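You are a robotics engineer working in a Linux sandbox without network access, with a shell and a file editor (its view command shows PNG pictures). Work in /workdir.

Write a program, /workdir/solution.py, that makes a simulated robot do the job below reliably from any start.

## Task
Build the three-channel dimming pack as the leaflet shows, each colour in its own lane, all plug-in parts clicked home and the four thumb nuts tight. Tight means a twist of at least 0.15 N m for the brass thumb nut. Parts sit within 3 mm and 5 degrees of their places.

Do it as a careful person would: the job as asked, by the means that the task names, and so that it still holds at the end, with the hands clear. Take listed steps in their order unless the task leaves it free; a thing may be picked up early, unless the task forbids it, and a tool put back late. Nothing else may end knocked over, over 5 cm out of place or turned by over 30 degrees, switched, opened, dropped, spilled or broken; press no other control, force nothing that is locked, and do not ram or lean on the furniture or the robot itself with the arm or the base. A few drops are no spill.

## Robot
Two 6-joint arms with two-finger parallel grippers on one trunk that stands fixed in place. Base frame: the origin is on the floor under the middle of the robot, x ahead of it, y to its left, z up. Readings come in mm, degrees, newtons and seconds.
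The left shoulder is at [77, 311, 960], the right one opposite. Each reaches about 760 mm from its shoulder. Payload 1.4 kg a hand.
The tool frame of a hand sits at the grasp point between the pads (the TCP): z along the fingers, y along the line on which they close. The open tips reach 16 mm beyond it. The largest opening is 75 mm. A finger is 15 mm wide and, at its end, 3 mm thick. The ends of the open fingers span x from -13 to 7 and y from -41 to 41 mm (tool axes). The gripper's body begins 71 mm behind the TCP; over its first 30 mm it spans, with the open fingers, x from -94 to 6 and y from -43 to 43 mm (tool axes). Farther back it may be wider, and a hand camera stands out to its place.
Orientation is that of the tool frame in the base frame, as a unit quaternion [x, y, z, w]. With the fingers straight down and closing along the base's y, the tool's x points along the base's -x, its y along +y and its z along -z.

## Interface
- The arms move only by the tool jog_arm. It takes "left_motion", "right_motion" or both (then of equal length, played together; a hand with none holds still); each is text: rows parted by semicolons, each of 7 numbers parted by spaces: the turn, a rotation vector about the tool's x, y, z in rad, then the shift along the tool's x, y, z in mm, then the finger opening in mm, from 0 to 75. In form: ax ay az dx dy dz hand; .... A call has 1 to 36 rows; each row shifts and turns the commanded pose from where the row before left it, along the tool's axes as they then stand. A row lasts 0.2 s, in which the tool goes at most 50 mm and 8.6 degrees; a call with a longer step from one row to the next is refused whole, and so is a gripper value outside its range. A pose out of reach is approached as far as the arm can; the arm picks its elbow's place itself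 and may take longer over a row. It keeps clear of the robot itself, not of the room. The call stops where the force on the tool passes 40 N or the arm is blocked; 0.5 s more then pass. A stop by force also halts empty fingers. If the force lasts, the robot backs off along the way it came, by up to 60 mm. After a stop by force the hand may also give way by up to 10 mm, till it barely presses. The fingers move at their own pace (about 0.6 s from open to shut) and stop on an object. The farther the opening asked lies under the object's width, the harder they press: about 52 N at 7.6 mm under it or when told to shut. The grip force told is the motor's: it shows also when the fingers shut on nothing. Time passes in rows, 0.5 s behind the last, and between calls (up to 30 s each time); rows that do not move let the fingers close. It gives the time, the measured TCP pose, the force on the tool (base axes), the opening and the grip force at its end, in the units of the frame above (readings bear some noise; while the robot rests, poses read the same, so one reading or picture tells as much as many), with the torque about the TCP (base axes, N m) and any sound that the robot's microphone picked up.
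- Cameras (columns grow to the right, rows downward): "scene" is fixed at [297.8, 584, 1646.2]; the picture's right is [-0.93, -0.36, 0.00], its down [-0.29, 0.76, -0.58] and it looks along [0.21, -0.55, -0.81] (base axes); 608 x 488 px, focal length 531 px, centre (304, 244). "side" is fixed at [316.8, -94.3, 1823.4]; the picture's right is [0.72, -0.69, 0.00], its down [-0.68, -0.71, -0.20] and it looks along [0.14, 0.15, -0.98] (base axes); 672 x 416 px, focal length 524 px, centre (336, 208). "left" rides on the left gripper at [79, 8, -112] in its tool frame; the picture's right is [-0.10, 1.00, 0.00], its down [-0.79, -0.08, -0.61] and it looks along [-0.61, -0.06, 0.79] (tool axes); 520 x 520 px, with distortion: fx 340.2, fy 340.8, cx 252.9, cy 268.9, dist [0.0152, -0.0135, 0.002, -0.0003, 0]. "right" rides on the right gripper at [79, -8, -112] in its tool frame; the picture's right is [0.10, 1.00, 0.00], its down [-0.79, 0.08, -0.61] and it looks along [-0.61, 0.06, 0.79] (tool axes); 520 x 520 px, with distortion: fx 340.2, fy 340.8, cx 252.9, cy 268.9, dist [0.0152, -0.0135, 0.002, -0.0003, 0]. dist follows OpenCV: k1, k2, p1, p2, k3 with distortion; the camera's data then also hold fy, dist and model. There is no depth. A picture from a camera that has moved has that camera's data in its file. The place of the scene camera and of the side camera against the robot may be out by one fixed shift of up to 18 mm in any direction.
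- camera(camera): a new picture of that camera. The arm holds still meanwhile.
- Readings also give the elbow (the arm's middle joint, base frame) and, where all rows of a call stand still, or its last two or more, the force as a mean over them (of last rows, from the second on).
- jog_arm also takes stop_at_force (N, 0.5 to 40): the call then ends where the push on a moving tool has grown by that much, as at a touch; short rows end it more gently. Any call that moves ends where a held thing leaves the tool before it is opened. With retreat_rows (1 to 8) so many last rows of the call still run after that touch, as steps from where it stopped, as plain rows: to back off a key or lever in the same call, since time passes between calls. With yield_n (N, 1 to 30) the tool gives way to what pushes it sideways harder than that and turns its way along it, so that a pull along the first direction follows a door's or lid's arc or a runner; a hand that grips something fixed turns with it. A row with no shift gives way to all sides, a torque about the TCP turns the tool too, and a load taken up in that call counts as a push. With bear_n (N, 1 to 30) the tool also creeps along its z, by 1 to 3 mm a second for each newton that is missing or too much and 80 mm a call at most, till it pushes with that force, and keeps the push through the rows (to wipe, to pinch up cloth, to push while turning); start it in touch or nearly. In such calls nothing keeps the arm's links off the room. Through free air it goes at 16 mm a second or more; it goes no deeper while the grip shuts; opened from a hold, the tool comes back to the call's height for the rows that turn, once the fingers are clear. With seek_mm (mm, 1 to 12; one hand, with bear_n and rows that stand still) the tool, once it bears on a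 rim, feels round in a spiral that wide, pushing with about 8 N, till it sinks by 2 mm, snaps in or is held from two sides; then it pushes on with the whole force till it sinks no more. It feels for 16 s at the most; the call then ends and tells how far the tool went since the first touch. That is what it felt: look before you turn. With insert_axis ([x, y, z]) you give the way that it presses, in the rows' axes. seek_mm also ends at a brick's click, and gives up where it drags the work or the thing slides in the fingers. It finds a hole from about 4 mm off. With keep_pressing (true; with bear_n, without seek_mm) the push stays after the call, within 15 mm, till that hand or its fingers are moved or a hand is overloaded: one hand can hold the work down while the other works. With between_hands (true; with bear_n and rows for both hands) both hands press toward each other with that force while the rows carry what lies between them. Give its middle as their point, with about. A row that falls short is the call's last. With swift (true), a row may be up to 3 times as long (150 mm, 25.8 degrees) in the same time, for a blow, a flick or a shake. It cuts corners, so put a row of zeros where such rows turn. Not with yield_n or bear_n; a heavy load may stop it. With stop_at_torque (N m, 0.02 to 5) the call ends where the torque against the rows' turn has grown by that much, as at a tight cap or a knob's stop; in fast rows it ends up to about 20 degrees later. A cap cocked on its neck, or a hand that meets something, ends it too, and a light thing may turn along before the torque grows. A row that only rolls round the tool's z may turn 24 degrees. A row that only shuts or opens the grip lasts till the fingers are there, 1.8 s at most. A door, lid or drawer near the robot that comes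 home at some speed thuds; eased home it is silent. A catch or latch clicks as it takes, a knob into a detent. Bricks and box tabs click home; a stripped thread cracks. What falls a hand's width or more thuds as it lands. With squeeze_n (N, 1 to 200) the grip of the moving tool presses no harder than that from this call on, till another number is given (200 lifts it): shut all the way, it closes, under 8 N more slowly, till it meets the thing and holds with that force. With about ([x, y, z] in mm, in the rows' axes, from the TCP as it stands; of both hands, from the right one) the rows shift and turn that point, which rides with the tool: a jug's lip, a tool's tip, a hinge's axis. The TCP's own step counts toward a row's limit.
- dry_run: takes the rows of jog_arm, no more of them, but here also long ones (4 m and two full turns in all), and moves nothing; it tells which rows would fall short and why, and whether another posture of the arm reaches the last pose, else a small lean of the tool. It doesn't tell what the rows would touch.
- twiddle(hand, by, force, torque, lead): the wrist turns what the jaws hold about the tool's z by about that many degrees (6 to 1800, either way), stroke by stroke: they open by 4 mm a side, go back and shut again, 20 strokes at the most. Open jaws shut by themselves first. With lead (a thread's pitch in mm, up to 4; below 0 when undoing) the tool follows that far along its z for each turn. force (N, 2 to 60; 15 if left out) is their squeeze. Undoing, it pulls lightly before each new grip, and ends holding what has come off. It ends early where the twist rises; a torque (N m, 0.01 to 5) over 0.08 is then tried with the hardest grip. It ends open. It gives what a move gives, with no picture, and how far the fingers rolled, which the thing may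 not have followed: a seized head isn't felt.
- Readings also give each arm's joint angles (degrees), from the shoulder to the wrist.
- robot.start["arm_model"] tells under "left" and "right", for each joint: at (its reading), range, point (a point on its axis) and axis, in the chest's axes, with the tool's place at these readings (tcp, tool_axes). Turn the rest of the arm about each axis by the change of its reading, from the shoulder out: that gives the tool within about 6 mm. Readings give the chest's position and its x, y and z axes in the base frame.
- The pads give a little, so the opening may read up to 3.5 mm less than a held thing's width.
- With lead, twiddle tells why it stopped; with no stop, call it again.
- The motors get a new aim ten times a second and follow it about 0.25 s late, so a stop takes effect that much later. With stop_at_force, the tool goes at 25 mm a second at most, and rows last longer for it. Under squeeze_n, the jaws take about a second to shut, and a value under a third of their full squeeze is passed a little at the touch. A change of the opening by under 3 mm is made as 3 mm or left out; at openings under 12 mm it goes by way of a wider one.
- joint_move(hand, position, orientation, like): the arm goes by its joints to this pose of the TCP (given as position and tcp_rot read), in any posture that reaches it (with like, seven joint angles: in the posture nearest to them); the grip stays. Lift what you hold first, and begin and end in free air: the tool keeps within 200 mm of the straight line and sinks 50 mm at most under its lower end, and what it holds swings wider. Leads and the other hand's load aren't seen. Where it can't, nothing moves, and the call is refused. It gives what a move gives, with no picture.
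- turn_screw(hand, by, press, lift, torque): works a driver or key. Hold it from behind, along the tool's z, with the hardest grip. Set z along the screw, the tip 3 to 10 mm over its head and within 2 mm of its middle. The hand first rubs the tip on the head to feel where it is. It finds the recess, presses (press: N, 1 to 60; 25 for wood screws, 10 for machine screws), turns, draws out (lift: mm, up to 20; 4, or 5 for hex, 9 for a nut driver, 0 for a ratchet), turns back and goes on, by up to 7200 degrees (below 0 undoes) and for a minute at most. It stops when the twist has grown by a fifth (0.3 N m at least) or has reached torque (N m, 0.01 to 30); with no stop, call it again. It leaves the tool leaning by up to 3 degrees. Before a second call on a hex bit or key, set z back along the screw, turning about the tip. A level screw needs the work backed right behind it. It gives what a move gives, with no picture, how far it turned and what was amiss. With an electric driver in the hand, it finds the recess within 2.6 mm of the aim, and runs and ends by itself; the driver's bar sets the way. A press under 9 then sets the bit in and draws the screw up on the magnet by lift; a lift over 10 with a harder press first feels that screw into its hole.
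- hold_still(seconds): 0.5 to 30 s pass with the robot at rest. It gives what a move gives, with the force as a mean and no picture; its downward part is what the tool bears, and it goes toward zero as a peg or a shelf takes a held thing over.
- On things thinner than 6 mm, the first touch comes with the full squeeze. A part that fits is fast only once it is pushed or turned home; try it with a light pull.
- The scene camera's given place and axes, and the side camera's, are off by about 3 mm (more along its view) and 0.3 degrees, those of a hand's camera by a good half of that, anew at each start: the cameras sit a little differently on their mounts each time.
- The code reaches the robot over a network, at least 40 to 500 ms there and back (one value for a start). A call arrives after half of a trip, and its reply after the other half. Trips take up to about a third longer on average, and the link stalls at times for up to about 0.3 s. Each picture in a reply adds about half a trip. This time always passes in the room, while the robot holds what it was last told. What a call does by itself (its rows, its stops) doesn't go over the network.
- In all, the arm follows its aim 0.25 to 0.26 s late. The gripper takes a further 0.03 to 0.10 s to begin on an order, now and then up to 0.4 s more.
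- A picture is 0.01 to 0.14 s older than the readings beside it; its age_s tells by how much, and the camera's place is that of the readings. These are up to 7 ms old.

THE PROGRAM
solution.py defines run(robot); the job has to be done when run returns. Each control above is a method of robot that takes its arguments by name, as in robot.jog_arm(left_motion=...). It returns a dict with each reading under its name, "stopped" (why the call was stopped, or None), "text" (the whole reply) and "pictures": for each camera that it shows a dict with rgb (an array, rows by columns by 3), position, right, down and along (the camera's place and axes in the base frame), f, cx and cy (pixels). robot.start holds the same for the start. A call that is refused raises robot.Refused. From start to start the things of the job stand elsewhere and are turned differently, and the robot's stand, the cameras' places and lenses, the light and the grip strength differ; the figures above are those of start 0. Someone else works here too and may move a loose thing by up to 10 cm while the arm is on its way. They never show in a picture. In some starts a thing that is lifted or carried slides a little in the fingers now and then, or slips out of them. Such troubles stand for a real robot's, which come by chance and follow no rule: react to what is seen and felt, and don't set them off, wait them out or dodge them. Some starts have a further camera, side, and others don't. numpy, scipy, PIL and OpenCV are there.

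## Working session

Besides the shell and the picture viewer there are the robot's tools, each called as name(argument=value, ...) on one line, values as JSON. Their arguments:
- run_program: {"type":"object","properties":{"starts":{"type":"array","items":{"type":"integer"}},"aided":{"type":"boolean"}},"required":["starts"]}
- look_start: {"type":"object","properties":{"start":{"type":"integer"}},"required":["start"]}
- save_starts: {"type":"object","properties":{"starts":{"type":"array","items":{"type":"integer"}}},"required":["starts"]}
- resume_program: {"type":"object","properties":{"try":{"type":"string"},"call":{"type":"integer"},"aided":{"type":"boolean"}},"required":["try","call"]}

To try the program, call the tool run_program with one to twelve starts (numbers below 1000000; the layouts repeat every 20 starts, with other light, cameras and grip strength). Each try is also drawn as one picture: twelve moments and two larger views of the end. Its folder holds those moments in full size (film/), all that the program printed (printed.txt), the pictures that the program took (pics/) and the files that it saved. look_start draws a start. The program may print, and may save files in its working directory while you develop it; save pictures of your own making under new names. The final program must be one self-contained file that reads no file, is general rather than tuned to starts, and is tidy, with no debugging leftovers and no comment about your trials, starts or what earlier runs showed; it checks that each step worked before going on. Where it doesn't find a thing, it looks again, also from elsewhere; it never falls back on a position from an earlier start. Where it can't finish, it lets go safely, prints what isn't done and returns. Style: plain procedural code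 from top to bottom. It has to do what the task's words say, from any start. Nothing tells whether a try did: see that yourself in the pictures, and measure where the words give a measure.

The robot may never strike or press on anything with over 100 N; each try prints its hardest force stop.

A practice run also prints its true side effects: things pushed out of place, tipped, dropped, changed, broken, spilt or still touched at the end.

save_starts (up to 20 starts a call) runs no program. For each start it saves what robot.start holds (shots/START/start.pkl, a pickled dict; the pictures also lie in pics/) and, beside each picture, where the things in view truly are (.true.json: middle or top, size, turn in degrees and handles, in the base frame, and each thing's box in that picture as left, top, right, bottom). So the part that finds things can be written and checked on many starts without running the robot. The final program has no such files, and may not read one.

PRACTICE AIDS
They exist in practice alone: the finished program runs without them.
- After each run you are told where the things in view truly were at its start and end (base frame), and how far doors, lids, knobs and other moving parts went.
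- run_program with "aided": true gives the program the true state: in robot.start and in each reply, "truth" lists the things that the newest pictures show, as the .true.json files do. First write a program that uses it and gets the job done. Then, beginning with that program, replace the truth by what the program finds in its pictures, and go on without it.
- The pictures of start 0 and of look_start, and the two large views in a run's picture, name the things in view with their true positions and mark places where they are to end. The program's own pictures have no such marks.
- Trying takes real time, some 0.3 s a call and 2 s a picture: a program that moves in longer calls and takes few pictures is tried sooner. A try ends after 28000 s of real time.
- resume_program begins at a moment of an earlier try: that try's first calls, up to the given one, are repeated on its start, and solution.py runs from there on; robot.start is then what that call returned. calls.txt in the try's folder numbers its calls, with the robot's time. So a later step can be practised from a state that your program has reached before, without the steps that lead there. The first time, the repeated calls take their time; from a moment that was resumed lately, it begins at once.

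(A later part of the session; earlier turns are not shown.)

```bash
cd /workdir; python3 dev/build.py; python3 dev/lint.py; grep -n '.\{121,\}' solution.py; wc -l solution.py; cat src/70_grasp.py; cat src/90_job.py
```

```text
2356 lines
unused top {'run'}
2356 solution.py
# ---------------------------------------------------------------------------------------------------- choosing grasps

PINCH = np.array([-1., 0., 8.])
PAD = np.array([[x, 0, z] for x in np.arange(-7.5, 6, 1.5) for z in np.arange(-9, 14, 1.5)])
HALF_TURN = frame(turn=about(2, np.array([0, math.pi])))
OPENING, APPROACH, NO = 9., 26., -1e3


def grasps_of(name):
    """Tool poses in a part's frame, with the widths gripped, a merit, and a family that tells axis and angle.

    A grasp across top and bottom can't right a module, only move it. It stops short of a dimmer's shaft.
    """
    if ('grasps', name) not in state:
        size, is_round, found = KINDS[name]['size'], KINDS[name]['round'], []
        for axis in (1,) if is_round else (1, 0, 2):
            turn = (about(2, math.pi / 2), np.eye(3), about(0, math.pi / 2))[axis]
            half = np.array([3.5, size[2] / 2]) if is_round else np.abs(size @ turn)[::2] / 2
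            across = np.arange(-4, 5) * half[0] / 4 if axis == 2 else np.arange(-6, 7, 2)
            offsets = [(u, 0, v) for u in across for v in np.arange(-4, 5) * max(half[1] / 4, 2)]
            angles = np.repeat(np.arange(-180, 180, 4), len(offsets))
            poses = frame(np.tile(offsets, (90, 1)), tool_turn(0., angles * DEG)) @ frame(-PINCH)
            pads = carry(poses, PAD)[..., ::2]
            touch = (np.abs(pads) < half - .7).all(-1)
            share = touch.sum(1) * 1.5 ** 2 / min(170, 4 * (half - .7).prod())
            middle = (pads * touch[..., None]).sum(1) / np.maximum(touch.sum(1), 1)[:, None]
            merit = 2 * np.minimum(share, 1) - np.abs(middle) @ [.1, .03] - .4 * (size[axis] < 15) - (axis == 2)
            keep = (share > .36) & ((inverse(poses)[:, 2, 3] > 21) | ((name, axis) != ('dimmer', 2)))
            found.append((frame(turn=turn) @ poses[keep], np.full(keep.sum(), size[axis]), merit[keep],
                          angles[keep] + 1000 * axis))
        state['grasps', name] = dict(zip(('poses', 'widths', 'merits', 'families'), map(np.concatenate, zip(*found))))
    return state['grasps', name]


def symmetries(name):
    return frame(turn=about(2, np.arange(0, 360, 12) * DEG)) if KINDS[name]['round'] else HALF_TURN


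def room_at(poses, gaps, tops):
    """Clearance of the open hand at each pose, over a height map or else over level ground at height 0."""
    room = np.zeros(len(poses))
    for gap in np.unique(gaps):
        points = hand_points(gap)
        for chunk in np.array_split(np.flatnonzero(gaps == gap), 1 + len(poses) // 2000):
            if tops is None:
                room[chunk] = (poses[chunk, 2, :3] @ points.T).min(1) + poses[chunk, 2, 3]
            else:
                room[chunk] = clearance(tops, poses[chunk], points)
    return room


def ease(hand, poses, gaps, tops, wanted=True):
    """How well the hand can take each pose: about 0 at best, NO where it can't. With no hand, reach isn't checked."""
    scores, gaps = np.full(poses.shape[:-2], NO), np.broadcast_to(gaps, poses.shape[:-2])
    able = (poses[..., 2, 2] < -.55) & (np.abs(poses[..., 2, 1]) < .8) & wanted
    slack = np.full(able.sum(), 99.)
    if hand:
        slack = np.minimum(joint_slack(hand, poses[able]), joint_slack(hand, raised(poses[able], APPROACH)))
    able[able], slack = slack > 2, slack[slack > 2]
    room = room_at(poses[able], gaps[able], tops)
    merit = -np.maximum(1 - slack / 12, 0) ** 2 - np.maximum(1 - room / 4, 0) - .8 * (1 + poses[able][:, 2, 2])
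    scores[able] = np.where(room > 1.2, merit, NO)
    return scores


def ease_at_seat(hand, poses, gaps, tops, wanted):
    """The same where a part is fitted: there the camera should look from above, and the arm should be short."""
    tilt = np.arcsin(-poses[..., 2, 0].clip(-1, 1)) / DEG
    reach = np.linalg.norm(poses[..., :2, 3] - SHOULDER[hand][:2], axis=-1)
    drawback = np.maximum((tilt - 12) / 20, 0) ** 2 + np.maximum((reach - 400) / 160, 0) ** 2
    return ease(hand, poses, gaps, tops, wanted) - drawback


def best_of_families(scores, families, count):
    """Indices of the best feasible grasps, one of each family, spread over the families."""
    order = np.argsort(-scores)
    order = order[scores[order] > NO / 2]
    order = order[np.sort(np.unique(families[order], return_index=True)[1])]
    if len(order) > count:
        order = order[np.sort(np.unique(families[order] // 16, return_index=True)[1])]
    return order[:count]


def grounded(name, turn):
    """The part with that turn, its lowest point at height 0."""
    return raised(frame(turn=turn), -(turn[..., 2, :] @ KINDS[name]['shape']['corners'].T).min(-1))


def setting_down(name, rest):
    """For each grasp: how well it sets the part down in a resting pose, and the tool's pose for that.

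    Where the hand can't lean far enough, the part is let go a little tipped and falls the rest of the way.
    """
    grasps = grasps_of(name)
    axes = (rest @ grasps['poses'])[:, :3, 1]
    tips = np.array([0, 3, -3, 6, -6, 9, -9, 12, -12, 15, -15])[:, None] * DEG
    turns = rotation((tips[..., None] * axes).reshape(-1, 3)).reshape(len(tips), -1, 3, 3) @ rest[:3, :3]
    tools = raised(grounded(name, turns), .6) @ grasps['poses']
    scores = ease(None, tools, grasps['widths'] + OPENING, None, np.abs(axes[:, 2]) < .1) - (tips / (11 * DEG)) ** 2
    return scores.max(0), np.take_along_axis(tools, scores.argmax(0)[None, :, None, None], 0)[0]


def free_places(part):
    """Frames on the mat, turned every way, with nothing close by."""
    spots = np.array([[x, y, -MAT_DROP] for x in np.arange(-170, 90, 26) for y in np.arange(-350, 350, 28)])
    spots = frame(carry(state['station'], spots))
    tops = height_map(obstacles([part]) + state['reserved'], 4)
    spots = spots[clearance(tops, spots, np.vstack([circle(radius, 1, count=16) for radius in (0, 14, 28)])) > 0]
    return (spots[:, None] @ frame(turn=about(2, np.arange(0, 360, 20) * DEG))).reshape(-1, 4, 4)


def plan_staging(part, now, rest, wanted, tops):
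    """The best way to set the part down, in a resting pose, where a wanted grasp can take it up again."""
    grasps, places = grasps_of(part['kind']), free_places(part)
    gaps = grasps['widths'] + OPENING
    setting, tools = setting_down(part['kind'], rest)
    takes, puts = np.full(len(places), NO), []
    for hand in HANDS:
        for turned in rest @ HALF_TURN:
            poses = turned @ grasps['poses']
            scores = wanted[hand] + grasps['merits'] + ease(None, poses, gaps, None, wanted[hand] > NO / 2)
            for k in best_of_families(scores, grasps['families'], 5):
                takes = np.maximum(takes, scores[k] + ease(hand, places @ poses[k], gaps[k], tops, takes < scores[k]))
    for hand in HANDS:
        scores = now[hand].max(0) + grasps['merits'] + setting
        for k in best_of_families(scores, grasps['families'], 6):
            total = scores[k] + takes + ease(hand, places @ tools[k], gaps[k], tops, takes > NO / 2)
            total -= apart(places, part['pose']) / 1500
            puts.append((total.max(), hand, k, places[total.argmax()]))
    score, hand, k, place = max(puts, key=lambda put: put[0], default=(NO,) * 4)
    if score < NO / 2:
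        return None
    turned = symmetries(part['kind'])[now[hand][:, k].argmax()]
    return dict(score=score, hand=hand, turned=turned, grasp=grasps['poses'][k], width=grasps['widths'][k],
                release=place @ tools[k] @ inverse(grasps['poses'][k]), rest=place @ rest)


def sight_blocked(hand, poses, tops):
    """Whether something comes near the line from each grasp point to the camera of the hand that hovers over it."""
    eyes = (raised(poses, APPROACH - 15) @ camera_mount(hand))[..., :3, 3]
    sight = np.moveaxis(np.linspace(poses[..., :3, 3], eyes, 32)[4:], 0, -2)
    return clearance(tops, np.eye(4), sight) < 0


def ways_to_take(name, pose, tops):
    """For each hand: how well each grasp takes the part up, for each of its symmetries.

    After a setback the scores are shuffled a little, so that another way gets its turn.
    """
    grasps, ways = grasps_of(name), {}
    poses = pose @ symmetries(name)[:, None] @ grasps['poses']
    whims = .3 * min(state['setbacks'], 3) * np.random.default_rng(state['setbacks']).normal(size=(2, 120))
    for hand, whim in zip(HANDS, whims):
        ways[hand] = ease(hand, poses, grasps['widths'] + OPENING, tops) + whim[(grasps['families'] + 180) // 20]
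        able = ways[hand] > NO / 2
        ways[hand][able] -= 1.5 * sight_blocked(hand, poses[able], tops)
    return ways


def plan_on_side(part, now, tops):
    """A way to lay the part on a side from which it can be stood upright."""
    name = part['kind']
    uprighting = dict.fromkeys(HANDS, setting_down(name, grounded(name, np.eye(3)))[0])
    plans = [plan_staging(part, now, grounded(name, about(axis, side * math.pi / 2)), uprighting, tops)
             for axis in ((1,) if KINDS[name]['round'] else (0, 1)) for side in (-1, 1)]
    return max(filter(None, plans), key=lambda plan: plan['score'], default=None)


def plan_aside(part):
    """A way to move a part to a free place, upright if that can be had.

    Where no grasp fits, the part is taken farther from the robot than its middle, or askew so that the closing
    fingers turn or right it.
    """
    name, tops = part['kind'], height_map(obstacles([part]))
    steep = grasps_of(name)['poses'][:, 2, 2] < -.99
    lies = [part['pose']] + ([] if part['resting'] else [levelled(name, part['pose'])])
    twists = (0,) if KINDS[name]['round'] else (0, 15, -15, 30, -30, 45, -45)
    turns = [nudged(lie, [0, 0, 0, 0, 0, twist * DEG]) for lie in lies for twist in twists]
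    ways = [(shift + np.linalg.norm(step_between(part['pose'], turned)) * KINDS[name]['size'].max(), shift, turned)
            for shift in (0, 3, 6, 9) for turned in turns]
    for askew, shift, turned in sorted(ways, key=lambda way: way[0] + way[1]):
        now = ways_to_take(name, frame([shift, 0, 0]) @ turned, tops)
        if max(scores.max() for scores in now.values()) < NO / 2:
            continue
        plan = (plan_staging(part, now, grounded(name, np.eye(3)), dict.fromkeys(HANDS, np.where(steep, 0, NO)), tops)
                or plan_on_side(part, now, tops)
                or plan_staging(part, now, grounded(name, turned[:3, :3]), dict.fromkeys(HANDS, 0. * steep), tops))
        if plan:
            held = turned @ plan['turned']
            return dict(plan, turned=inverse(part['pose']) @ held, grasp=frame(shift * held[0, :3]) @ plan['grasp'],
                        askew=round(askew, 1))


def plan_putting_away(hand):
    """A way to be rid of the held part: on a free place close by, or else where it came from."""
    part = state[hand]['held']
    plan = dict(hand=hand, grasp=inverse(part['grip']), release=part['pose'], rest=part['pose'])
    if part['kind'] in KINDS:
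        lie = grounded(part['kind'], levelled(part['kind'], part['pose'])[:3, :3])
        rests, tops = free_places(part) @ lie, height_map(obstacles())
        for height in (.6, 4, 8):
            tools = raised(rests, height) @ plan['grasp']
            scores = ease(hand, tools, part['gap'] + OPENING, tops) - apart(rests, tool_pose(hand)) / 500
            if scores.max(initial=NO) > NO / 2:
                return dict(plan, release=raised(rests[scores.argmax()], height), rest=rests[scores.argmax()])
    return plan


def plan_move(part, seat):
    """How to bring a part to its seat, or a step nearer to it: a plan with a release pose is such a step."""
    name, grasps = part['kind'], grasps_of(part['kind'])
    turns, tops = symmetries(name)[:, None], height_map(obstacles([part]))
    now = ways_to_take(name, part['pose'], tops)
    on_axis = (np.abs(grasps['families'] - 1008) <= 12) & (np.abs(carry(grasps['poses'], [PINCH])[:, 0, 0]) < 1)
    margin = (2, 3.5)[state['setbacks'] % 2] * (name in SOCKETS)
    seated, wanted = seat @ turns @ grasps['poses'], on_axis | (name != 'nut')
    there = {hand: ease_at_seat(hand, seated, grasps['widths'] + 5, tops + margin, wanted) for hand in HANDS}
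    if name == 'nut':
        there = {hand: scores + np.minimum((scores > NO / 2).sum(0) - 13, 0) / 5 for hand, scores in there.items()}
    totals = {hand: now[hand].max(0) + there[hand].max(0) + grasps['merits'] for hand in HANDS}
    hand = max(HANDS, key=lambda hand: totals[hand].max())
    k = totals[hand].argmax()
    direct = dict(score=totals[hand][k], hand=hand, turned=turns[now[hand][:, k].argmax(), 0], grasp=grasps['poses'][k],
                  width=grasps['widths'][k], seat=seat @ turns[there[hand][:, k].argmax(), 0])
    ideal = max((there[hand] + grasps['merits']).max() for hand in HANDS)
    if direct['score'] > -1.5 and there[hand][:, k].max() + grasps['merits'][k] > ideal - .9:
        return direct
    plan = plan_staging(part, now, grounded(name, np.eye(3)), {hand: there[hand].max(0) for hand in HANDS}, tops)
    if direct['score'] > -1.5 and not (plan and plan['score'] > 1 and not part.get('staged')):
        return direct
    plan = plan or plan_on_side(part, now, tops)
    return direct if direct['score'] > NO / 2 and (not plan or part.get('staged', 0) > 3) else plan


# ---------------------------------------------------------------------------------------------------- the job

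TIME_LIMIT = 10000.


def move_aside(part):
    """Moves a part to a free place. Tells whether anything has changed."""
    known = part.get('examined')
    part = look_closely(part)
    plan = part and plan_aside(part)
    #D log('aside',plan and (plan['hand'],plan['width'],'%.1f'%plan['score'],tiltyaw(part['pose']@plan['turned']@plan['grasp']),tiltyaw(plan['release']@plan['grasp']),carry(inverse(state['station']),[plan['rest'][:3,3]])[0]))
    if plan:
        pick(part, plan)
        set_down(plan)
    return bool(plan) or not known


def neighbours(part, within):
    """Loose parts that lie close to a part, the nearest first."""
    distances = [(np.linalg.norm((other['pose'] - part['pose'])[:2, 3]), k) for k, other in enumerate(state['parts'])
                 if other is not part and other['kind'] != 'plate' and not other.get('fitted')]
    return [state['parts'][k] for distance, k in sorted(distances) if distance < within]


def covering(part):
    return [other for other in neighbours(part, 26) if other['pose'][2, 3] > part['pose'][2, 3] + 8]


def fetch(name, colour, seat):
    """Takes up a part in a grip with which it can be fitted, after regrasps if need be. Gives the plan for that."""
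    for _ in range(9):
        if not loose(parts_of(name, colour)) or len(state['parts']) < state['counted']:
            search()
        goal = state['case'] @ seat
        choices = sorted(loose(parts_of(name, colour)), key=lambda part: (
            not in_case(part['pose'][:3, 3]), part.get('blocked', 0), bool(covering(part)), not part.get('staged'),
            apart(part['pose'], goal)))
        if not choices:
            raise Trouble(f'no {colour} {name} was found')
        part = look_closely(choices[0])
        if not part or part['kind'] != name or any(move_aside(other) for other in covering(part)):
            continue
        plan = plan_move(part, goal)
        #D log('plan',brief(part),plan and (plan['hand'],float(plan['width']),'%.1f'%plan['score'],tiltyaw(part['pose']@plan['turned']@plan['grasp']),tiltyaw(plan.get('seat',plan.get('release'))@plan['grasp']),'seat' in plan))
        if not plan:
            part['blocked'] = part.get('blocked', 0) + 1
            crowd = [part, *neighbours(part, 75)]
            if not any(move_aside(other) for other in (crowd if part['blocked'] == 1 else reversed(crowd))):
                part['examined'] = False
                break
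            continue
        pick(part, plan)
        if 'seat' in plan:
            return plan
        set_down(plan)
    raise Trouble(f'no {colour} {name} could be taken up')


def fit_part(name, colour, seat):
    """Fits a part. One that has gone missing in a setback may stand in its seat, and then needs only a push."""
    if not state['setbacks']:
        state['sounds'] = ''
    elif name in MOUTHS and name in missing(colour) and not fitted_at(seat):
        part = standing_in(name, colour, seat)
        if part:
            state['parts'].append(part)
            push_home(part, seat)
    if name == 'plate' and not fitted_at(seat):
        fit_plate()
    elif not fitted_at(seat):
        (start_nut if name == 'nut' else plug_in)(fetch(name, colour, seat))
    if name == 'nut' and not fitted_at(seat).get('tight'):
        run_down(fitted_at(seat), seat)


def leaflet():
    """The parts in the leaflet's order, each with its colour and its seat on the case."""
    lanes, top = list(zip(LANES, LANE_COLOURS)), RIM + 3
    alike = {'outlet': 'white', 'fuse': 'yellow'}
    modules = [(name, alike.get(name, colour), frame([x, y, KINDS[name]['size'][2] / 2]))
               for name, (x, *_) in SOCKETS.items() for y, colour in lanes]
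    nuts = [('nut', 'yellow', frame([x, y, top + 8.5])) for x, y in STUDS]
    lenses = [('lens', colour, frame([SOCKETS['fuse'][0], y, top + 4])) for y, colour in lanes]
    knobs = [('knob', colour, frame([SOCKETS['dimmer'][0], y, top + 10])) for y, colour in lanes]
    return [*modules, ('plate', 'black', PLATE_SEAT), *nuts, *lenses, *knobs]


def free_hands():
    """Puts down what a hand still holds, unless it has snapped home, opens the fingers and lifts the hands clear."""
    for hand in HANDS:
        if state[hand].get('held') and not snapped() and set_gap(hand, 0.) > 4:
            state[hand]['held']['gap'] = reading(hand, 'finger_gap')
            with contextlib.suppress(Trouble):
                set_down(plan_putting_away(hand))
        state[hand].pop('held', None)
        set_gap(hand, reading(hand, 'finger_gap') + OPENING, squeeze_n=FULL_GRIP)
        rise(hand)


def withdraw():
    free_hands()
    for hand in HANDS:
        park(hand)


def persist(step, *arguments):
    """Carries out a step and tells whether it worked. After trouble it frees the hands and tries again."""
    for state['setbacks'] in range(7 if step is withdraw or state['reply']['clock'] < TIME_LIMIT else 0):
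        try:
            if state['setbacks']:
                free_hands()
            if state['setbacks'] and state['counted'] and step is not withdraw:
                refind_case()
            step(*arguments)
            return True
        except (Trouble, ValueError, state['robot'].Refused) as trouble:
            print(f'Setback: {trouble}')
            #D log('TROUBLE',trouble); checkpoint('trouble')
    return False


def run(robot):
    begin(robot)
    steps = leaflet()
    if persist(locate_case) and all(persist(calibrate, hand) for hand in HANDS) and persist(search):
        persist(draw_case_near)
        state['reserved'] = []
        while steps and persist(fit_part, *steps[0]):
            steps.pop(0)
        if not steps and not persist(put_case_back):
            print('Not done: sliding the pack back to where the case stood')
    if not persist(withdraw):
        print('Not done: moving the hands clear')
    print('Not done: ' + ', '.join(f'{colour} {name}' for name, colour, _ in steps) if steps else 'The pack is built.')
```

run_program(starts=[261,281,249,269,256,276,262,248,250,259,244,247])

```text
start 261: the program ran to its end; ended at 2579 s after 1501 calls; force stops 0; side effects: none; picture: runs/052_start261/film.png
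truly, at the start (base frame, mm): black face plate middle [476.0, -253.0, 778.0], turned -90.0 degrees; white outlet module middle [509.0, 323.0, 767.0], turned -90.0 degrees; white outlet module middle [509.0, 253.0, 767.0], turned -90.0 degrees; white outlet module middle [330.0, 84.0, 767.0], turned 33.0 degrees; yellow fuse middle [317.0, 319.0, 757.0], turned 121.0 degrees; yellow fuse middle [328.0, 38.0, 757.0], turned 0.0 degrees; yellow fuse middle [443.0, 158.0, 757.0], turned -139.0 degrees; red dimmer module middle [510.0, 173.0, 766.0], turned 117.0 degrees; green dimmer module middle [401.0, 197.0, 766.0], turned 107.0 degrees; blue dimmer module middle [219.0, 326.0, 760.0], turned -162.0 degrees; brass thumb nut middle [436.0, 397.0, 752.0], turned -1.0 degrees; brass thumb nut middle [231.0, 173.0, 746.0], turned -158.0 degrees; brass thumb nut middle [214.0, 234.0, 746.0], turned -50.0 degrees; brass thumb nut middle [304.0, 187.0, 757.0], turned 67.0 degrees; red lamp lens middle [359.0, -228.0, 758.0], turned -153.0 degrees; green lamp lens middle [383.0, -364.0, 758.0], turned 31.0 degrees
truly, at the end (base frame, mm): black face plate middle [452.0, 12.0, 802.0], turned -88.0 degrees; white outlet module middle [490.0, -48.0, 777.0], turned -88.0 degrees; white outlet module middle [488.0, 14.0, 776.0], turned -88.0 degrees; white outlet module middle [486.0, 76.0, 777.0], turned -88.0 degrees; yellow fuse middle [450.0, 74.0, 771.0], turned 92.0 degrees; yellow fuse middle [452.0, 12.0, 771.0], turned -88.0 degrees; red dimmer module middle [414.0, 73.0, 783.0], turned 92.0 degrees; green dimmer module middle [416.0, 11.0, 783.0], turned 92.0 degrees; blue dimmer module middle [418.0, -51.0, 783.0], turned -88.0 degrees; brass thumb nut middle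 [402.0, -92.0, 796.0], turned -119.0 degrees; brass thumb nut middle [507.0, -89.0, 796.0], turned -10.0 degrees; brass thumb nut middle [395.0, 114.0, 796.0], turned -149.0 degrees; brass thumb nut middle [501.0, 117.0, 796.0], turned 90.0 degrees; red lamp lens middle [451.0, 74.0, 797.0], turned 28.0 degrees; green lamp lens middle [453.0, 12.0, 797.0], turned -29.0 degrees; blue lamp lens middle [455.0, -50.0, 797.0], turned -21.0 degrees
Setback: the knob is no longer there
The pack is built.

start 281: the program ran to its end; ended at 2469 s after 1499 calls; force stops 0; side effects: none; picture: runs/052_start281/film.png
truly, at the start (base frame, mm): black face plate middle [476.0, -253.0, 778.0], turned -90.0 degrees; white outlet module middle [509.0, 323.0, 767.0], turned -90.0 degrees; white outlet module middle [509.0, 253.0, 767.0], turned -90.0 degrees; white outlet module middle [330.0, 84.0, 767.0], turned 33.0 degrees; yellow fuse middle [317.0, 319.0, 757.0], turned 121.0 degrees; yellow fuse middle [328.0, 38.0, 757.0], turned 0.0 degrees; yellow fuse middle [443.0, 158.0, 757.0], turned -139.0 degrees; red dimmer module middle [510.0, 173.0, 766.0], turned 117.0 degrees; green dimmer module middle [401.0, 197.0, 766.0], turned 107.0 degrees; blue dimmer module middle [219.0, 326.0, 760.0], turned -162.0 degrees; brass thumb nut middle [436.0, 397.0, 752.0], turned -1.0 degrees; brass thumb nut middle [231.0, 173.0, 746.0], turned -158.0 degrees; brass thumb nut middle [214.0, 234.0, 746.0], turned -50.0 degrees; brass thumb nut middle [304.0, 187.0, 757.0], turned 67.0 degrees; red lamp lens middle [359.0, -228.0, 758.0], turned -153.0 degrees; green lamp lens middle [383.0, -364.0, 758.0], turned 31.0 degrees
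truly, at the end (base frame, mm): black face plate middle [453.0, 9.0, 802.0], turned -89.0 degrees; white outlet module middle [490.0, -52.0, 777.0], turned -89.0 degrees; white outlet module middle [489.0, 10.0, 776.0], turned -89.0 degrees; white outlet module middle [489.0, 72.0, 777.0], turned -89.0 degrees; yellow fuse middle [454.0, -53.0, 771.0], turned 91.0 degrees; yellow fuse middle [453.0, 10.0, 771.0], turned 90.0 degrees; yellow fuse middle [453.0, 71.0, 771.0], turned -90.0 degrees; red dimmer module middle [417.0, 71.0, 783.0], turned -89.0 degrees; green dimmer module middle [417.0, 9.0, 783.0], turned 91.0 degrees; blue dimmer module middle [418.0, -53.0, 783.0], turned -89.0 degrees; brass thumb nut middle [400.0, -94.0, 796.0], turned -120.0 degrees; brass thumb nut middle [506.0, -93.0, 796.0], turned 8.0 degrees; brass thumb nut middle [398.0, 112.0, 796.0], turned 164.0 degrees; brass thumb nut middle [504.0, 113.0, 796.0], turned 82.0 degrees; red lamp lens middle [453.0, 71.0, 797.0], turned -2.0 degrees; green lamp lens middle [454.0, 9.0, 797.0], turned -40.0 degrees
Setback: the fuse is no longer there
The pack is built.

start 249: the program ran to its end; ended at 2697 s after 1704 calls; force stops 1, the hardest at 40 N; side effects: none; picture: runs/052_start249/film.png
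truly, at the start (base frame, mm): black face plate middle [476.0, -353.0, 778.0], turned -90.0 degrees; white outlet module middle [604.0, 226.0, 757.0], turned 1.0 degrees; white outlet module middle [386.0, 64.0, 767.0], turned 49.0 degrees; white outlet module middle [508.0, 57.0, 767.0], turned 174.0 degrees; yellow fuse middle [342.0, 298.0, 746.0], turned 161.0 degrees; yellow fuse middle [519.0, 107.0, 757.0], turned -41.0 degrees; yellow fuse middle [457.0, 95.0, 757.0], turned -52.0 degrees; red dimmer module middle [398.0, 168.0, 766.0], turned -170.0 degrees; green dimmer module middle [286.0, -99.0, 766.0], turned -62.0 degrees; blue dimmer module middle [225.0, 288.0, 756.0], turned 178.0 degrees; brass thumb nut middle [496.0, 293.0, 749.0], turned -108.0 degrees; brass thumb nut middle [235.0, 140.0, 751.0], turned -59.0 degrees; brass thumb nut middle [274.0, 186.0, 757.0], turned 96.0 degrees; brass thumb nut middle [329.0, 100.0, 757.0], turned -164.0 degrees; red lamp lens middle [275.0, -470.0, 758.0], turned 152.0 degrees; green lamp lens middle [314.0, -398.0, 758.0], turned -81.0 degrees
truly, at the end (base frame, mm): black face plate middle [453.0, -90.0, 802.0], turned -89.0 degrees; white outlet module middle [491.0, -151.0, 777.0], turned 90.0 degrees; white outlet module middle [490.0, -27.0, 777.0], turned -90.0 degrees; white outlet module middle [490.0, -89.0, 777.0], turned 90.0 degrees; yellow fuse middle [455.0, -151.0, 771.0], turned -90.0 degrees; yellow fuse middle [454.0, -89.0, 771.0], turned -90.0 degrees; yellow fuse middle [454.0, -27.0, 771.0], turned -89.0 degrees; red dimmer module middle [418.0, -28.0, 783.0], turned -90.0 degrees; green dimmer module middle [418.0, -90.0, 783.0], turned -89.0 degrees; blue dimmer module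 middle [419.0, -152.0, 783.0], turned -90.0 degrees; brass thumb nut middle [402.0, -193.0, 796.0], turned -6.0 degrees; brass thumb nut middle [508.0, -192.0, 796.0], turned 84.0 degrees; brass thumb nut middle [399.0, 13.0, 796.0], turned 132.0 degrees; brass thumb nut middle [505.0, 14.0, 796.0], turned -156.0 degrees; red lamp lens middle [453.0, -28.0, 797.0], turned -124.0 degrees; green lamp lens middle [454.0, -90.0, 797.0], turned -133.0 degrees
Setback: the fingers missed the dimmer
Setback: the right arm was stopped: stopped in row 4 (right hand): the held thing left the tool; the commanded pose is now the measured one
The pack is built.

start 269: the program ran to its end; ended at 2721 s after 1635 calls; force stops 0; side effects: none; picture: runs/052_start269/film.png
truly, at the start (base frame, mm): black face plate middle [476.0, -353.0, 778.0], turned -90.0 degrees; white outlet module middle [604.0, 226.0, 757.0], turned 1.0 degrees; white outlet module middle [386.0, 64.0, 767.0], turned 49.0 degrees; white outlet module middle [508.0, 57.0, 767.0], turned 174.0 degrees; yellow fuse middle [342.0, 298.0, 746.0], turned 161.0 degrees; yellow fuse middle [519.0, 107.0, 757.0], turned -41.0 degrees; yellow fuse middle [457.0, 95.0, 757.0], turned -52.0 degrees; red dimmer module middle [398.0, 168.0, 766.0], turned -170.0 degrees; green dimmer module middle [286.0, -99.0, 766.0], turned -62.0 degrees; blue dimmer module middle [225.0, 288.0, 756.0], turned 178.0 degrees; brass thumb nut middle [496.0, 293.0, 749.0], turned -108.0 degrees; brass thumb nut middle [235.0, 140.0, 751.0], turned -59.0 degrees; brass thumb nut middle [274.0, 186.0, 757.0], turned 96.0 degrees; brass thumb nut middle [329.0, 100.0, 757.0], turned -164.0 degrees; red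 lamp lens middle [275.0, -470.0, 758.0], turned 152.0 degrees; green lamp lens middle [314.0, -398.0, 758.0], turned -81.0 degrees
truly, at the end (base frame, mm): black face plate middle [448.0, -91.0, 802.0], turned -90.0 degrees; white outlet module middle [485.0, -153.0, 777.0], turned -90.0 degrees; white outlet module middle [485.0, -29.0, 777.0], turned -90.0 degrees; white outlet module middle [485.0, -91.0, 777.0], turned 90.0 degrees; yellow fuse middle [449.0, -152.0, 771.0], turned -90.0 degrees; yellow fuse middle [449.0, -90.0, 771.0], turned -91.0 degrees; yellow fuse middle [449.0, -28.0, 771.0], turned -91.0 degrees; red dimmer module middle [413.0, -28.0, 783.0], turned -91.0 degrees; green dimmer module middle [413.0, -90.0, 783.0], turned -91.0 degrees; blue dimmer module middle [413.0, -152.0, 783.0], turned -91.0 degrees; brass thumb nut middle [394.0, -193.0, 796.0], turned 44.0 degrees; brass thumb nut middle [500.0, -194.0, 796.0], turned -166.0 degrees; brass thumb nut middle [395.0, 13.0, 796.0], turned 130.0 degrees; brass thumb nut middle [501.0, 12.0, 796.0], turned -102.0 degrees; red lamp lens middle [449.0, -29.0, 797.0], turned 130.0 degrees; green lamp lens middle [449.0, -91.0, 797.0], turned -98.0 degrees
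Setback: the right arm was stopped: stopped in row 4 (right hand): the held thing left the tool; the commanded pose is now the measured one
The pack is built.

start 256: the program ran to its end; ended at 2426 s after 1616 calls; force stops 0; side effects: none; picture: runs/052_start256/film.png
truly, at the start (base frame, mm): black face plate middle [576.0, -253.0, 778.0], turned -90.0 degrees; white outlet module middle [706.0, 351.0, 754.0], turned 92.0 degrees; white outlet module middle [420.0, 32.0, 767.0], turned -87.0 degrees; white outlet module middle [559.0, 163.0, 767.0], turned 51.0 degrees; yellow fuse middle [329.0, 322.0, 751.0], turned 171.0 degrees; yellow fuse middle [411.0, 95.0, 757.0], turned 4.0 degrees; yellow fuse middle [573.0, 277.0, 757.0], turned 86.0 degrees; red dimmer module middle [474.0, 253.0, 774.0], turned -90.0 degrees; green dimmer module middle [532.0, 275.0, 766.0], turned -83.0 degrees; blue dimmer module middle [457.0, 399.0, 762.0], turned 53.0 degrees; brass thumb nut middle [541.0, 326.0, 757.0], turned -101.0 degrees; brass thumb nut middle [350.0, 244.0, 757.0], turned -167.0 degrees; brass thumb nut middle [416.0, 195.0, 757.0], turned -152.0 degrees; brass thumb nut middle [399.0, 137.0, 757.0], turned -90.0 degrees; red lamp lens middle [388.0, -284.0, 758.0], turned 160.0 degrees; green lamp lens middle [398.0, -324.0, 758.0], turned -123.0 degrees
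truly, at the end (base frame, mm): black face plate middle [547.0, 9.0, 802.0], turned -90.0 degrees; white outlet module middle [585.0, -52.0, 777.0], turned 90.0 degrees; white outlet module middle [585.0, 72.0, 777.0], turned -90.0 degrees; white outlet module middle [585.0, 10.0, 776.0], turned -90.0 degrees; yellow fuse middle [548.0, -52.0, 771.0], turned 90.0 degrees; yellow fuse middle [549.0, 72.0, 771.0], turned 90.0 degrees; yellow fuse middle [549.0, 10.0, 771.0], turned 90.0 degrees; red dimmer module middle [513.0, 72.0, 783.0], turned -90.0 degrees; green dimmer module middle [513.0, 10.0, 783.0], turned 90.0 degrees; blue dimmer module middle [512.0, -52.0, 783.0], turned -90.0 degrees; brass thumb nut middle [494.0, -93.0, 796.0], turned -22.0 degrees; brass thumb nut middle [495.0, 113.0, 796.0], turned 177.0 degrees; brass thumb nut middle [600.0, -93.0, 796.0], turned -126.0 degrees; brass thumb nut middle [601.0, 113.0, 796.0], turned -33.0 degrees; red lamp lens middle [548.0, 71.0, 797.0], turned -57.0 degrees; green lamp lens middle [548.0, 9.0, 797.0], turned 162.0 degrees
Setback: the fuse is no longer there
Setback: the fingers missed the dimmer
The pack is built.

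start 276: the program ran to its end; ended at 3194 s after 1703 calls; force stops 0; side effects: none; picture: runs/052_start276/film.png
truly, at the start (base frame, mm): black face plate middle [576.0, -253.0, 778.0], turned -90.0 degrees; white outlet module middle [706.0, 351.0, 754.0], turned 92.0 degrees; white outlet module middle [420.0, 32.0, 767.0], turned -87.0 degrees; white outlet module middle [559.0, 163.0, 767.0], turned 51.0 degrees; yellow fuse middle [329.0, 321.0, 751.0], turned 171.0 degrees; yellow fuse middle [411.0, 95.0, 757.0], turned 4.0 degrees; yellow fuse middle [573.0, 277.0, 757.0], turned 86.0 degrees; red dimmer module middle [474.0, 253.0, 774.0], turned -90.0 degrees; green dimmer module middle [532.0, 275.0, 766.0], turned -83.0 degrees; blue dimmer module middle [457.0, 399.0, 762.0], turned 53.0 degrees; brass thumb nut middle [541.0, 326.0, 757.0], turned -101.0 degrees; brass thumb nut middle [350.0, 244.0, 757.0], turned -167.0 degrees; brass thumb nut middle [416.0, 195.0, 757.0], turned -152.0 degrees; brass thumb nut middle [399.0, 137.0, 757.0], turned -90.0 degrees; red lamp lens middle [388.0, -284.0, 758.0], turned 160.0 degrees; green lamp lens middle [398.0, -324.0, 758.0], turned -123.0 degrees
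truly, at the end (base frame, mm): black face plate middle [543.0, 16.0, 802.0], turned -89.0 degrees; white outlet module middle [580.0, -45.0, 777.0], turned 91.0 degrees; white outlet module middle [579.0, 79.0, 777.0], turned -89.0 degrees; white outlet module middle [580.0, 17.0, 776.0], turned -89.0 degrees; yellow fuse middle [544.0, -45.0, 771.0], turned 91.0 degrees; yellow fuse middle [543.0, 78.0, 771.0], turned 90.0 degrees; yellow fuse middle [544.0, 16.0, 771.0], turned 91.0 degrees; red dimmer module middle [507.0, 78.0, 783.0], turned -90.0 degrees; green dimmer module middle [508.0, 16.0, 783.0], turned 91.0 degrees; blue dimmer module middle [508.0, -46.0, 783.0], turned 91.0 degrees; brass thumb nut middle [491.0, -87.0, 796.0], turned -9.0 degrees; brass thumb nut middle [488.0, 119.0, 796.0], turned -128.0 degrees; brass thumb nut middle [597.0, -86.0, 796.0], turned -18.0 degrees; brass thumb nut middle [594.0, 120.0, 796.0], turned -25.0 degrees; red lamp lens middle [543.0, 78.0, 797.0], turned -53.0 degrees; green lamp lens middle [544.0, 16.0, 797.0], turned 171.0 degrees
Setback: the outlet is no longer there
Setback: the left arm fell short of its goal
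Setback: the left arm fell short of its goal
Setback: the left arm fell short of its goal
The pack is built.

start 262: the program ran to its end; ended at 2959 s after 1470 calls; force stops 1, the hardest at 40 N; side effects: none; picture: runs/052_start262/film.png
truly, at the start (base frame, mm): black face plate middle [576.0, -403.0, 778.0], turned -90.0 degrees; white outlet module middle [571.0, 175.0, 767.0], turned 96.0 degrees; white outlet module middle [618.0, 33.0, 767.0], turned 131.0 degrees; white outlet module middle [551.0, 35.0, 767.0], turned 139.0 degrees; yellow fuse middle [533.0, 157.0, 757.0], turned 87.0 degrees; yellow fuse middle [424.0, -70.0, 757.0], turned -180.0 degrees; yellow fuse middle [488.0, 4.0, 757.0], turned 86.0 degrees; red dimmer module middle [477.0, 53.0, 766.0], turned -106.0 degrees; green dimmer module middle [394.0, -119.0, 766.0], turned -179.0 degrees; blue dimmer module middle [433.0, 245.0, 761.0], turned 104.0 degrees; brass thumb nut middle [373.0, 198.0, 757.0], turned -172.0 degrees; brass thumb nut middle [388.0, 146.0, 757.0], turned -54.0 degrees; brass thumb nut middle [366.0, 23.0, 757.0], turned -46.0 degrees; brass thumb nut middle [334.0, 125.0, 749.0], turned -172.0 degrees; red lamp lens middle [419.0, -415.0, 758.0], turned 126.0 degrees; green lamp lens middle [378.0, -463.0, 758.0], turned 93.0 degrees
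truly, at the end (base frame, mm): black face plate middle [553.0, -141.0, 802.0], turned -90.0 degrees; white outlet module middle [591.0, -202.0, 776.0], turned -90.0 degrees; white outlet module middle [591.0, -140.0, 777.0], turned 91.0 degrees; white outlet module middle [590.0, -78.0, 777.0], turned 90.0 degrees; yellow fuse middle [555.0, -202.0, 771.0], turned 90.0 degrees; yellow fuse middle [554.0, -78.0, 771.0], turned 90.0 degrees; yellow fuse middle [555.0, -140.0, 771.0], turned 90.0 degrees; red dimmer module middle [518.0, -79.0, 783.0], turned 90.0 degrees; green dimmer module middle [519.0, -141.0, 783.0], turned -90.0 degrees; blue dimmer module middle [519.0, -203.0, 783.0], turned -89.0 degrees; brass thumb nut middle [502.0, -244.0, 796.0], turned 3.0 degrees; brass thumb nut middle [500.0, -38.0, 796.0], turned -49.0 degrees; brass thumb nut middle [606.0, -37.0, 796.0], turned -121.0 degrees; brass thumb nut middle [608.0, -243.0, 796.0], turned 73.0 degrees; red lamp lens middle [554.0, -79.0, 797.0], turned -179.0 degrees; green lamp lens middle [554.0, -141.0, 797.0], turned -170.0 degrees
The pack is built.

start 248: the program ran to its end; ended at 2393 s after 1531 calls; force stops 0; side effects: none; picture: runs/052_start248/film.png
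truly, at the start (base frame, mm): black face plate middle [526.0, -353.0, 778.0], turned -90.0 degrees; white outlet module middle [559.0, 223.0, 767.0], turned -90.0 degrees; white outlet module middle [559.0, 153.0, 767.0], turned -90.0 degrees; white outlet module middle [559.0, 83.0, 767.0], turned -90.0 degrees; yellow fuse middle [544.0, 304.0, 751.0], turned 163.0 degrees; yellow fuse middle [500.0, 191.0, 757.0], turned -67.0 degrees; yellow fuse middle [511.0, 152.0, 757.0], turned 88.0 degrees; red dimmer module middle [424.0, 153.0, 774.0], turned -90.0 degrees; green dimmer module middle [424.0, 83.0, 774.0], turned -90.0 degrees; blue dimmer module middle [449.0, 294.0, 762.0], turned 70.0 degrees; brass thumb nut middle [324.0, 204.0, 757.0], turned 156.0 degrees; brass thumb nut middle [398.0, 19.0, 757.0], turned 18.0 degrees; brass thumb nut middle [280.0, 28.0, 746.0], turned -22.0 degrees; brass thumb nut middle [352.0, 139.0, 757.0], turned -81.0 degrees; red lamp lens middle [348.0, -362.0, 758.0], turned -116.0 degrees; green lamp lens middle [362.0, -409.0, 758.0], turned 83.0 degrees
truly, at the end (base frame, mm): black face plate middle [503.0, -92.0, 802.0], turned -89.0 degrees; white outlet module middle [540.0, -153.0, 776.0], turned -90.0 degrees; white outlet module middle [539.0, -91.0, 776.0], turned 91.0 degrees; white outlet module middle [538.0, -29.0, 777.0], turned -89.0 degrees; yellow fuse middle [504.0, -153.0, 771.0], turned 91.0 degrees; yellow fuse middle [503.0, -91.0, 771.0], turned 91.0 degrees; yellow fuse middle [502.0, -29.0, 771.0], turned 90.0 degrees; red dimmer module middle [466.0, -30.0, 783.0], turned -90.0 degrees; green dimmer module middle [467.0, -92.0, 783.0], turned -90.0 degrees; blue dimmer module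 middle [468.0, -154.0, 783.0], turned 91.0 degrees; brass thumb nut middle [450.0, -195.0, 796.0], turned -83.0 degrees; brass thumb nut middle [554.0, 12.0, 796.0], turned -5.0 degrees; brass thumb nut middle [556.0, -194.0, 796.0], turned -79.0 degrees; brass thumb nut middle [448.0, 11.0, 796.0], turned -106.0 degrees; red lamp lens middle [503.0, -30.0, 797.0], turned 37.0 degrees; green lamp lens middle [504.0, -92.0, 797.0], turned 63.0 degrees
Setback: the nut is no longer there
Setback: the fingers missed the dimmer
The pack is built.

start 250: the program ran to its end; ended at 2689 s after 1735 calls; force stops 0; side effects: none; picture: runs/052_start250/film.png
truly, at the start (base frame, mm): black face plate middle [576.0, -403.0, 778.0], turned -90.0 degrees; white outlet module middle [609.0, 173.0, 767.0], turned -90.0 degrees; white outlet module middle [389.0, -61.0, 767.0], turned -73.0 degrees; white outlet module middle [609.0, 33.0, 767.0], turned -90.0 degrees; yellow fuse middle [666.0, 243.0, 751.0], turned -100.0 degrees; yellow fuse middle [565.0, 27.0, 757.0], turned 64.0 degrees; yellow fuse middle [512.0, 71.0, 757.0], turned -107.0 degrees; red dimmer module middle [490.0, 133.0, 766.0], turned -61.0 degrees; green dimmer module middle [561.0, 130.0, 766.0], turned 5.0 degrees; blue dimmer module middle [478.0, 264.0, 763.0], turned 28.0 degrees; brass thumb nut middle [362.0, 184.0, 757.0], turned -122.0 degrees; brass thumb nut middle [336.0, -38.0, 751.0], turned -89.0 degrees; brass thumb nut middle [363.0, 48.0, 757.0], turned -65.0 degrees; brass thumb nut middle [345.0, 100.0, 757.0], turned -146.0 degrees; red lamp lens middle [422.0, -425.0, 758.0], turned -10.0 degrees; green lamp lens middle [432.0, -517.0, 758.0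], turned -91.0 degrees
truly, at the end (base frame, mm): black face plate middle [548.0, -139.0, 802.0], turned -89.0 degrees; white outlet module middle [587.0, -199.0, 777.0], turned -89.0 degrees; white outlet module middle [585.0, -75.0, 777.0], turned -89.0 degrees; white outlet module middle [586.0, -137.0, 777.0], turned 91.0 degrees; yellow fuse middle [551.0, -200.0, 771.0], turned 91.0 degrees; yellow fuse middle [550.0, -138.0, 771.0], turned 91.0 degrees; yellow fuse middle [549.0, -76.0, 771.0], turned -90.0 degrees; red dimmer module middle [513.0, -76.0, 783.0], turned 91.0 degrees; green dimmer module middle [514.0, -138.0, 783.0], turned 91.0 degrees; blue dimmer module middle [514.0, -200.0, 783.0], turned 91.0 degrees; brass thumb nut middle [497.0, -242.0, 796.0], turned -85.0 degrees; brass thumb nut middle [600.0, -34.0, 796.0], turned -16.0 degrees; brass thumb nut middle [603.0, -240.0, 796.0], turned -56.0 degrees; brass thumb nut middle [494.0, -36.0, 796.0], turned -72.0 degrees; red lamp lens middle [548.0, -77.0, 797.0], turned 46.0 degrees; green lamp lens middle [549.0, -139.0, 797.0], turned -92.0 degrees
Setback: the right arm was stopped: stopped in row 4 (right hand): the held thing left the tool; the commanded pose is now the measured one
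Setback: the nut could not be set on its stud
The pack is built.

start 259: the program ran to its end; ended at 2411 s after 1376 calls; force stops 0; side effects: none; picture: runs/052_start259/film.png
truly, at the start (base frame, mm): black face plate middle [426.0, -253.0, 778.0], turned -90.0 degrees; white outlet module middle [459.0, 323.0, 767.0], turned -90.0 degrees; white outlet module middle [459.0, 253.0, 767.0], turned -90.0 degrees; white outlet module middle [425.0, 181.0, 767.0], turned -23.0 degrees; yellow fuse middle [228.0, 398.0, 751.0], turned 36.0 degrees; yellow fuse middle [241.0, 18.0, 757.0], turned -77.0 degrees; yellow fuse middle [254.0, 82.0, 757.0], turned 118.0 degrees; red dimmer module middle [363.0, 159.0, 766.0], turned -95.0 degrees; green dimmer module middle [392.0, 250.0, 766.0], turned -180.0 degrees; blue dimmer module middle [355.0, 347.0, 766.0], turned 116.0 degrees; brass thumb nut middle [184.0, 331.0, 749.0], turned -65.0 degrees; brass thumb nut middle [222.0, 130.0, 757.0], turned -124.0 degrees; brass thumb nut middle [292.0, 232.0, 757.0], turned -161.0 degrees; brass thumb nut middle [204.0, 204.0, 757.0], turned -115.0 degrees; red lamp lens middle [247.0, -218.0, 758.0], turned -28.0 degrees; green lamp lens middle [316.0, -356.0, 758.0], turned 50.0 degrees
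truly, at the end (base frame, mm): black face plate middle [399.0, 10.0, 802.0], turned -89.0 degrees; white outlet module middle [436.0, -52.0, 777.0], turned -89.0 degrees; white outlet module middle [436.0, 10.0, 777.0], turned -90.0 degrees; white outlet module middle [435.0, 72.0, 777.0], turned 90.0 degrees; yellow fuse middle [400.0, -53.0, 771.0], turned 91.0 degrees; yellow fuse middle [400.0, 9.0, 771.0], turned 91.0 degrees; yellow fuse middle [399.0, 71.0, 771.0], turned -89.0 degrees; red dimmer module middle [363.0, 71.0, 783.0], turned 91.0 degrees; green dimmer module middle [364.0, 9.0, 783.0], turned -89.0 degrees; blue dimmer module middle [364.0, -53.0, 783.0], turned -90.0 degrees; brass thumb nut middle [347.0, -94.0, 796.0], turned -124.0 degrees; brass thumb nut middle [453.0, -93.0, 796.0], turned -87.0 degrees; brass thumb nut middle [451.0, 113.0, 796.0], turned -59.0 degrees; brass thumb nut middle [345.0, 112.0, 796.0], turned -122.0 degrees; red lamp lens middle [400.0, 72.0, 797.0], turned -35.0 degrees; green lamp lens middle [400.0, 10.0, 797.0], turned -34.0 degrees
The pack is built.

start 244: the program ran to its end; ended at 2356 s after 1337 calls; force stops 0; side effects: none; picture: runs/052_start244/film.png
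truly, at the start (base frame, mm): black face plate middle [526.0, -303.0, 778.0], turned -90.0 degrees; white outlet module middle [507.0, 307.0, 767.0], turned -131.0 degrees; white outlet module middle [447.0, 134.0, 767.0], turned 4.0 degrees; white outlet module middle [537.0, 123.0, 767.0], turned -91.0 degrees; yellow fuse middle [310.0, 288.0, 757.0], turned -132.0 degrees; yellow fuse middle [494.0, 203.0, 762.0], turned -90.0 degrees; yellow fuse middle [494.0, 133.0, 762.0], turned -90.0 degrees; red dimmer module middle [441.0, 201.0, 766.0], turned 3.0 degrees; green dimmer module middle [380.0, 31.0, 766.0], turned 94.0 degrees; blue dimmer module middle [403.0, 276.0, 766.0], turned -168.0 degrees; brass thumb nut middle [412.0, 321.0, 757.0], turned -158.0 degrees; brass thumb nut middle [284.0, 110.0, 749.0], turned -23.0 degrees; brass thumb nut middle [386.0, 82.0, 757.0], turned -88.0 degrees; brass thumb nut middle [357.0, 198.0, 757.0], turned 149.0 degrees; red lamp lens middle [349.0, -299.0, 758.0], turned -90.0 degrees; green lamp lens middle [375.0, -234.0, 758.0], turned 5.0 degrees
truly, at the end (base frame, mm): black face plate middle [515.0, -43.0, 802.0], turned -91.0 degrees; white outlet module middle [551.0, -106.0, 777.0], turned -90.0 degrees; white outlet module middle [552.0, 18.0, 777.0], turned 90.0 degrees; white outlet module middle [551.0, -44.0, 777.0], turned -91.0 degrees; yellow fuse middle [515.0, -105.0, 771.0], turned -90.0 degrees; yellow fuse middle [515.0, -43.0, 771.0], turned 89.0 degrees; yellow fuse middle [516.0, 19.0, 771.0], turned -91.0 degrees; red dimmer module middle [480.0, 19.0, 783.0], turned 89.0 degrees; green dimmer module middle [479.0, -43.0, 783.0], turned -90.0 degrees; blue dimmer module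 middle [479.0, -105.0, 783.0], turned -91.0 degrees; brass thumb nut middle [460.0, -146.0, 796.0], turned 139.0 degrees; brass thumb nut middle [566.0, -147.0, 796.0], turned 34.0 degrees; brass thumb nut middle [568.0, 59.0, 796.0], turned -73.0 degrees; brass thumb nut middle [462.0, 60.0, 796.0], turned -38.0 degrees; red lamp lens middle [516.0, 19.0, 797.0], turned 25.0 degrees; green lamp lens middle [516.0, -43.0, 797.0], turned 13.0 degrees
The pack is built.

start 247: the program ran to its end; ended at 2117 s after 1357 calls; force stops 1, the hardest at 40 N; side effects: none; picture: runs/052_start247/film.png
truly, at the start (base frame, mm): black face plate middle [476.0, -303.0, 778.0], turned -90.0 degrees; white outlet module middle [548.0, 100.0, 767.0], turned 170.0 degrees; white outlet module middle [485.0, 130.0, 767.0], turned 27.0 degrees; white outlet module middle [311.0, -17.0, 767.0], turned -63.0 degrees; yellow fuse middle [308.0, 320.0, 757.0], turned -107.0 degrees; yellow fuse middle [408.0, 120.0, 757.0], turned 88.0 degrees; yellow fuse middle [402.0, 184.0, 757.0], turned -60.0 degrees; red dimmer module middle [316.0, 44.0, 766.0], turned 163.0 degrees; green dimmer module middle [374.0, 133.0, 774.0], turned -90.0 degrees; blue dimmer module middle [404.0, 320.0, 766.0], turned 75.0 degrees; brass thumb nut middle [335.0, 262.0, 757.0], turned 86.0 degrees; brass thumb nut middle [233.0, 64.0, 749.0], turned 131.0 degrees; brass thumb nut middle [231.0, 243.0, 746.0], turned -108.0 degrees; brass thumb nut middle [273.0, 135.0, 757.0], turned -1.0 degrees; red lamp lens middle [287.0, -283.0, 758.0], turned -179.0 degrees; green lamp lens middle [299.0, -361.0, 758.0], turned -90.0 degrees
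truly, at the end (base frame, mm): black face plate middle [448.0, -41.0, 802.0], turned -90.0 degrees; white outlet module middle [485.0, -103.0, 776.0], turned 90.0 degrees; white outlet module middle [484.0, 21.0, 776.0], turned 90.0 degrees; white outlet module middle [484.0, -41.0, 777.0], turned -89.0 degrees; yellow fuse middle [449.0, -103.0, 771.0], turned 90.0 degrees; yellow fuse middle [448.0, 21.0, 771.0], turned -89.0 degrees; yellow fuse middle [449.0, -41.0, 771.0], turned 90.0 degrees; red dimmer module middle [412.0, 21.0, 783.0], turned -89.0 degrees; green dimmer module middle [412.0, -41.0, 783.0], turned -90.0 degrees; blue dimmer module middle [413.0, -103.0, 783.0], turned -90.0 degrees; brass thumb nut middle [394.0, 62.0, 796.0], turned 122.0 degrees; brass thumb nut middle [501.0, -144.0, 796.0], turned -74.0 degrees; brass thumb nut middle [395.0, -144.0, 796.0], turned -71.0 degrees; brass thumb nut middle [500.0, 62.0, 796.0], turned 63.0 degrees; red lamp lens middle [449.0, 21.0, 797.0], turned -35.0 degrees; green lamp lens middle [449.0, -41.0, 797.0], turned -178.0 degrees
The pack is built.
```

```bash
cd /workdir; cp solution.py tmp/solution_052.py; rm -rf tmp/src_052; cp -r src tmp/src_052; python3 dev/ends.py 052 0; python3 dev/ends.py 052 1; ls tmp/ends_052*; cat dev/ends.py; ls runs/052_start261 runs/052_start261/film
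```

```text
tmp/ends_052_0.png
tmp/ends_052_1.png
import sys,glob,os,re
from PIL import Image, ImageDraw
run=sys.argv[1]; back=int(sys.argv[2]) if len(sys.argv)>2 else 1
dirs=sorted(glob.glob(f'/workdir/runs/{run}_start*'))
W=420
out=Image.new('RGB',(4*W,((len(dirs)+3)//4)*W))
for i,d in enumerate(dirs):
    if back==0:
        f=sorted(glob.glob(d+'/film/*.png'))[-1]
        im=Image.open(f).convert('RGB').crop((170,90,470,390))
    else:
        fs=sorted(glob.glob(d+'/pics/*.png'),key=lambda f:int(os.path.basename(f).split('_')[0]))
        f=fs[-back]; im=Image.open(f).convert('RGB')
    im=im.resize((W,W),Image.LANCZOS)
    ImageDraw.Draw(im).text((4,4),os.path.basename(d)+' '+os.path.basename(f),fill=(255,255,0))
    out.paste(im,((i%4)*W,(i//4)*W))
out.save(f'/workdir/tmp/ends_{run}_{back}.png')
runs/052_start261:
calls.txt
film
film.png
pics
printed.txt
solution.py

runs/052_start261/film:
00_0s.png
01_66s.png
02_120s.png
03_258s.png
04_400s.png
05_687s.png
06_848s.png
07_1162s.png
08_1433s.png
09_1962s.png
10_2290s.png
11_2579s.png
```

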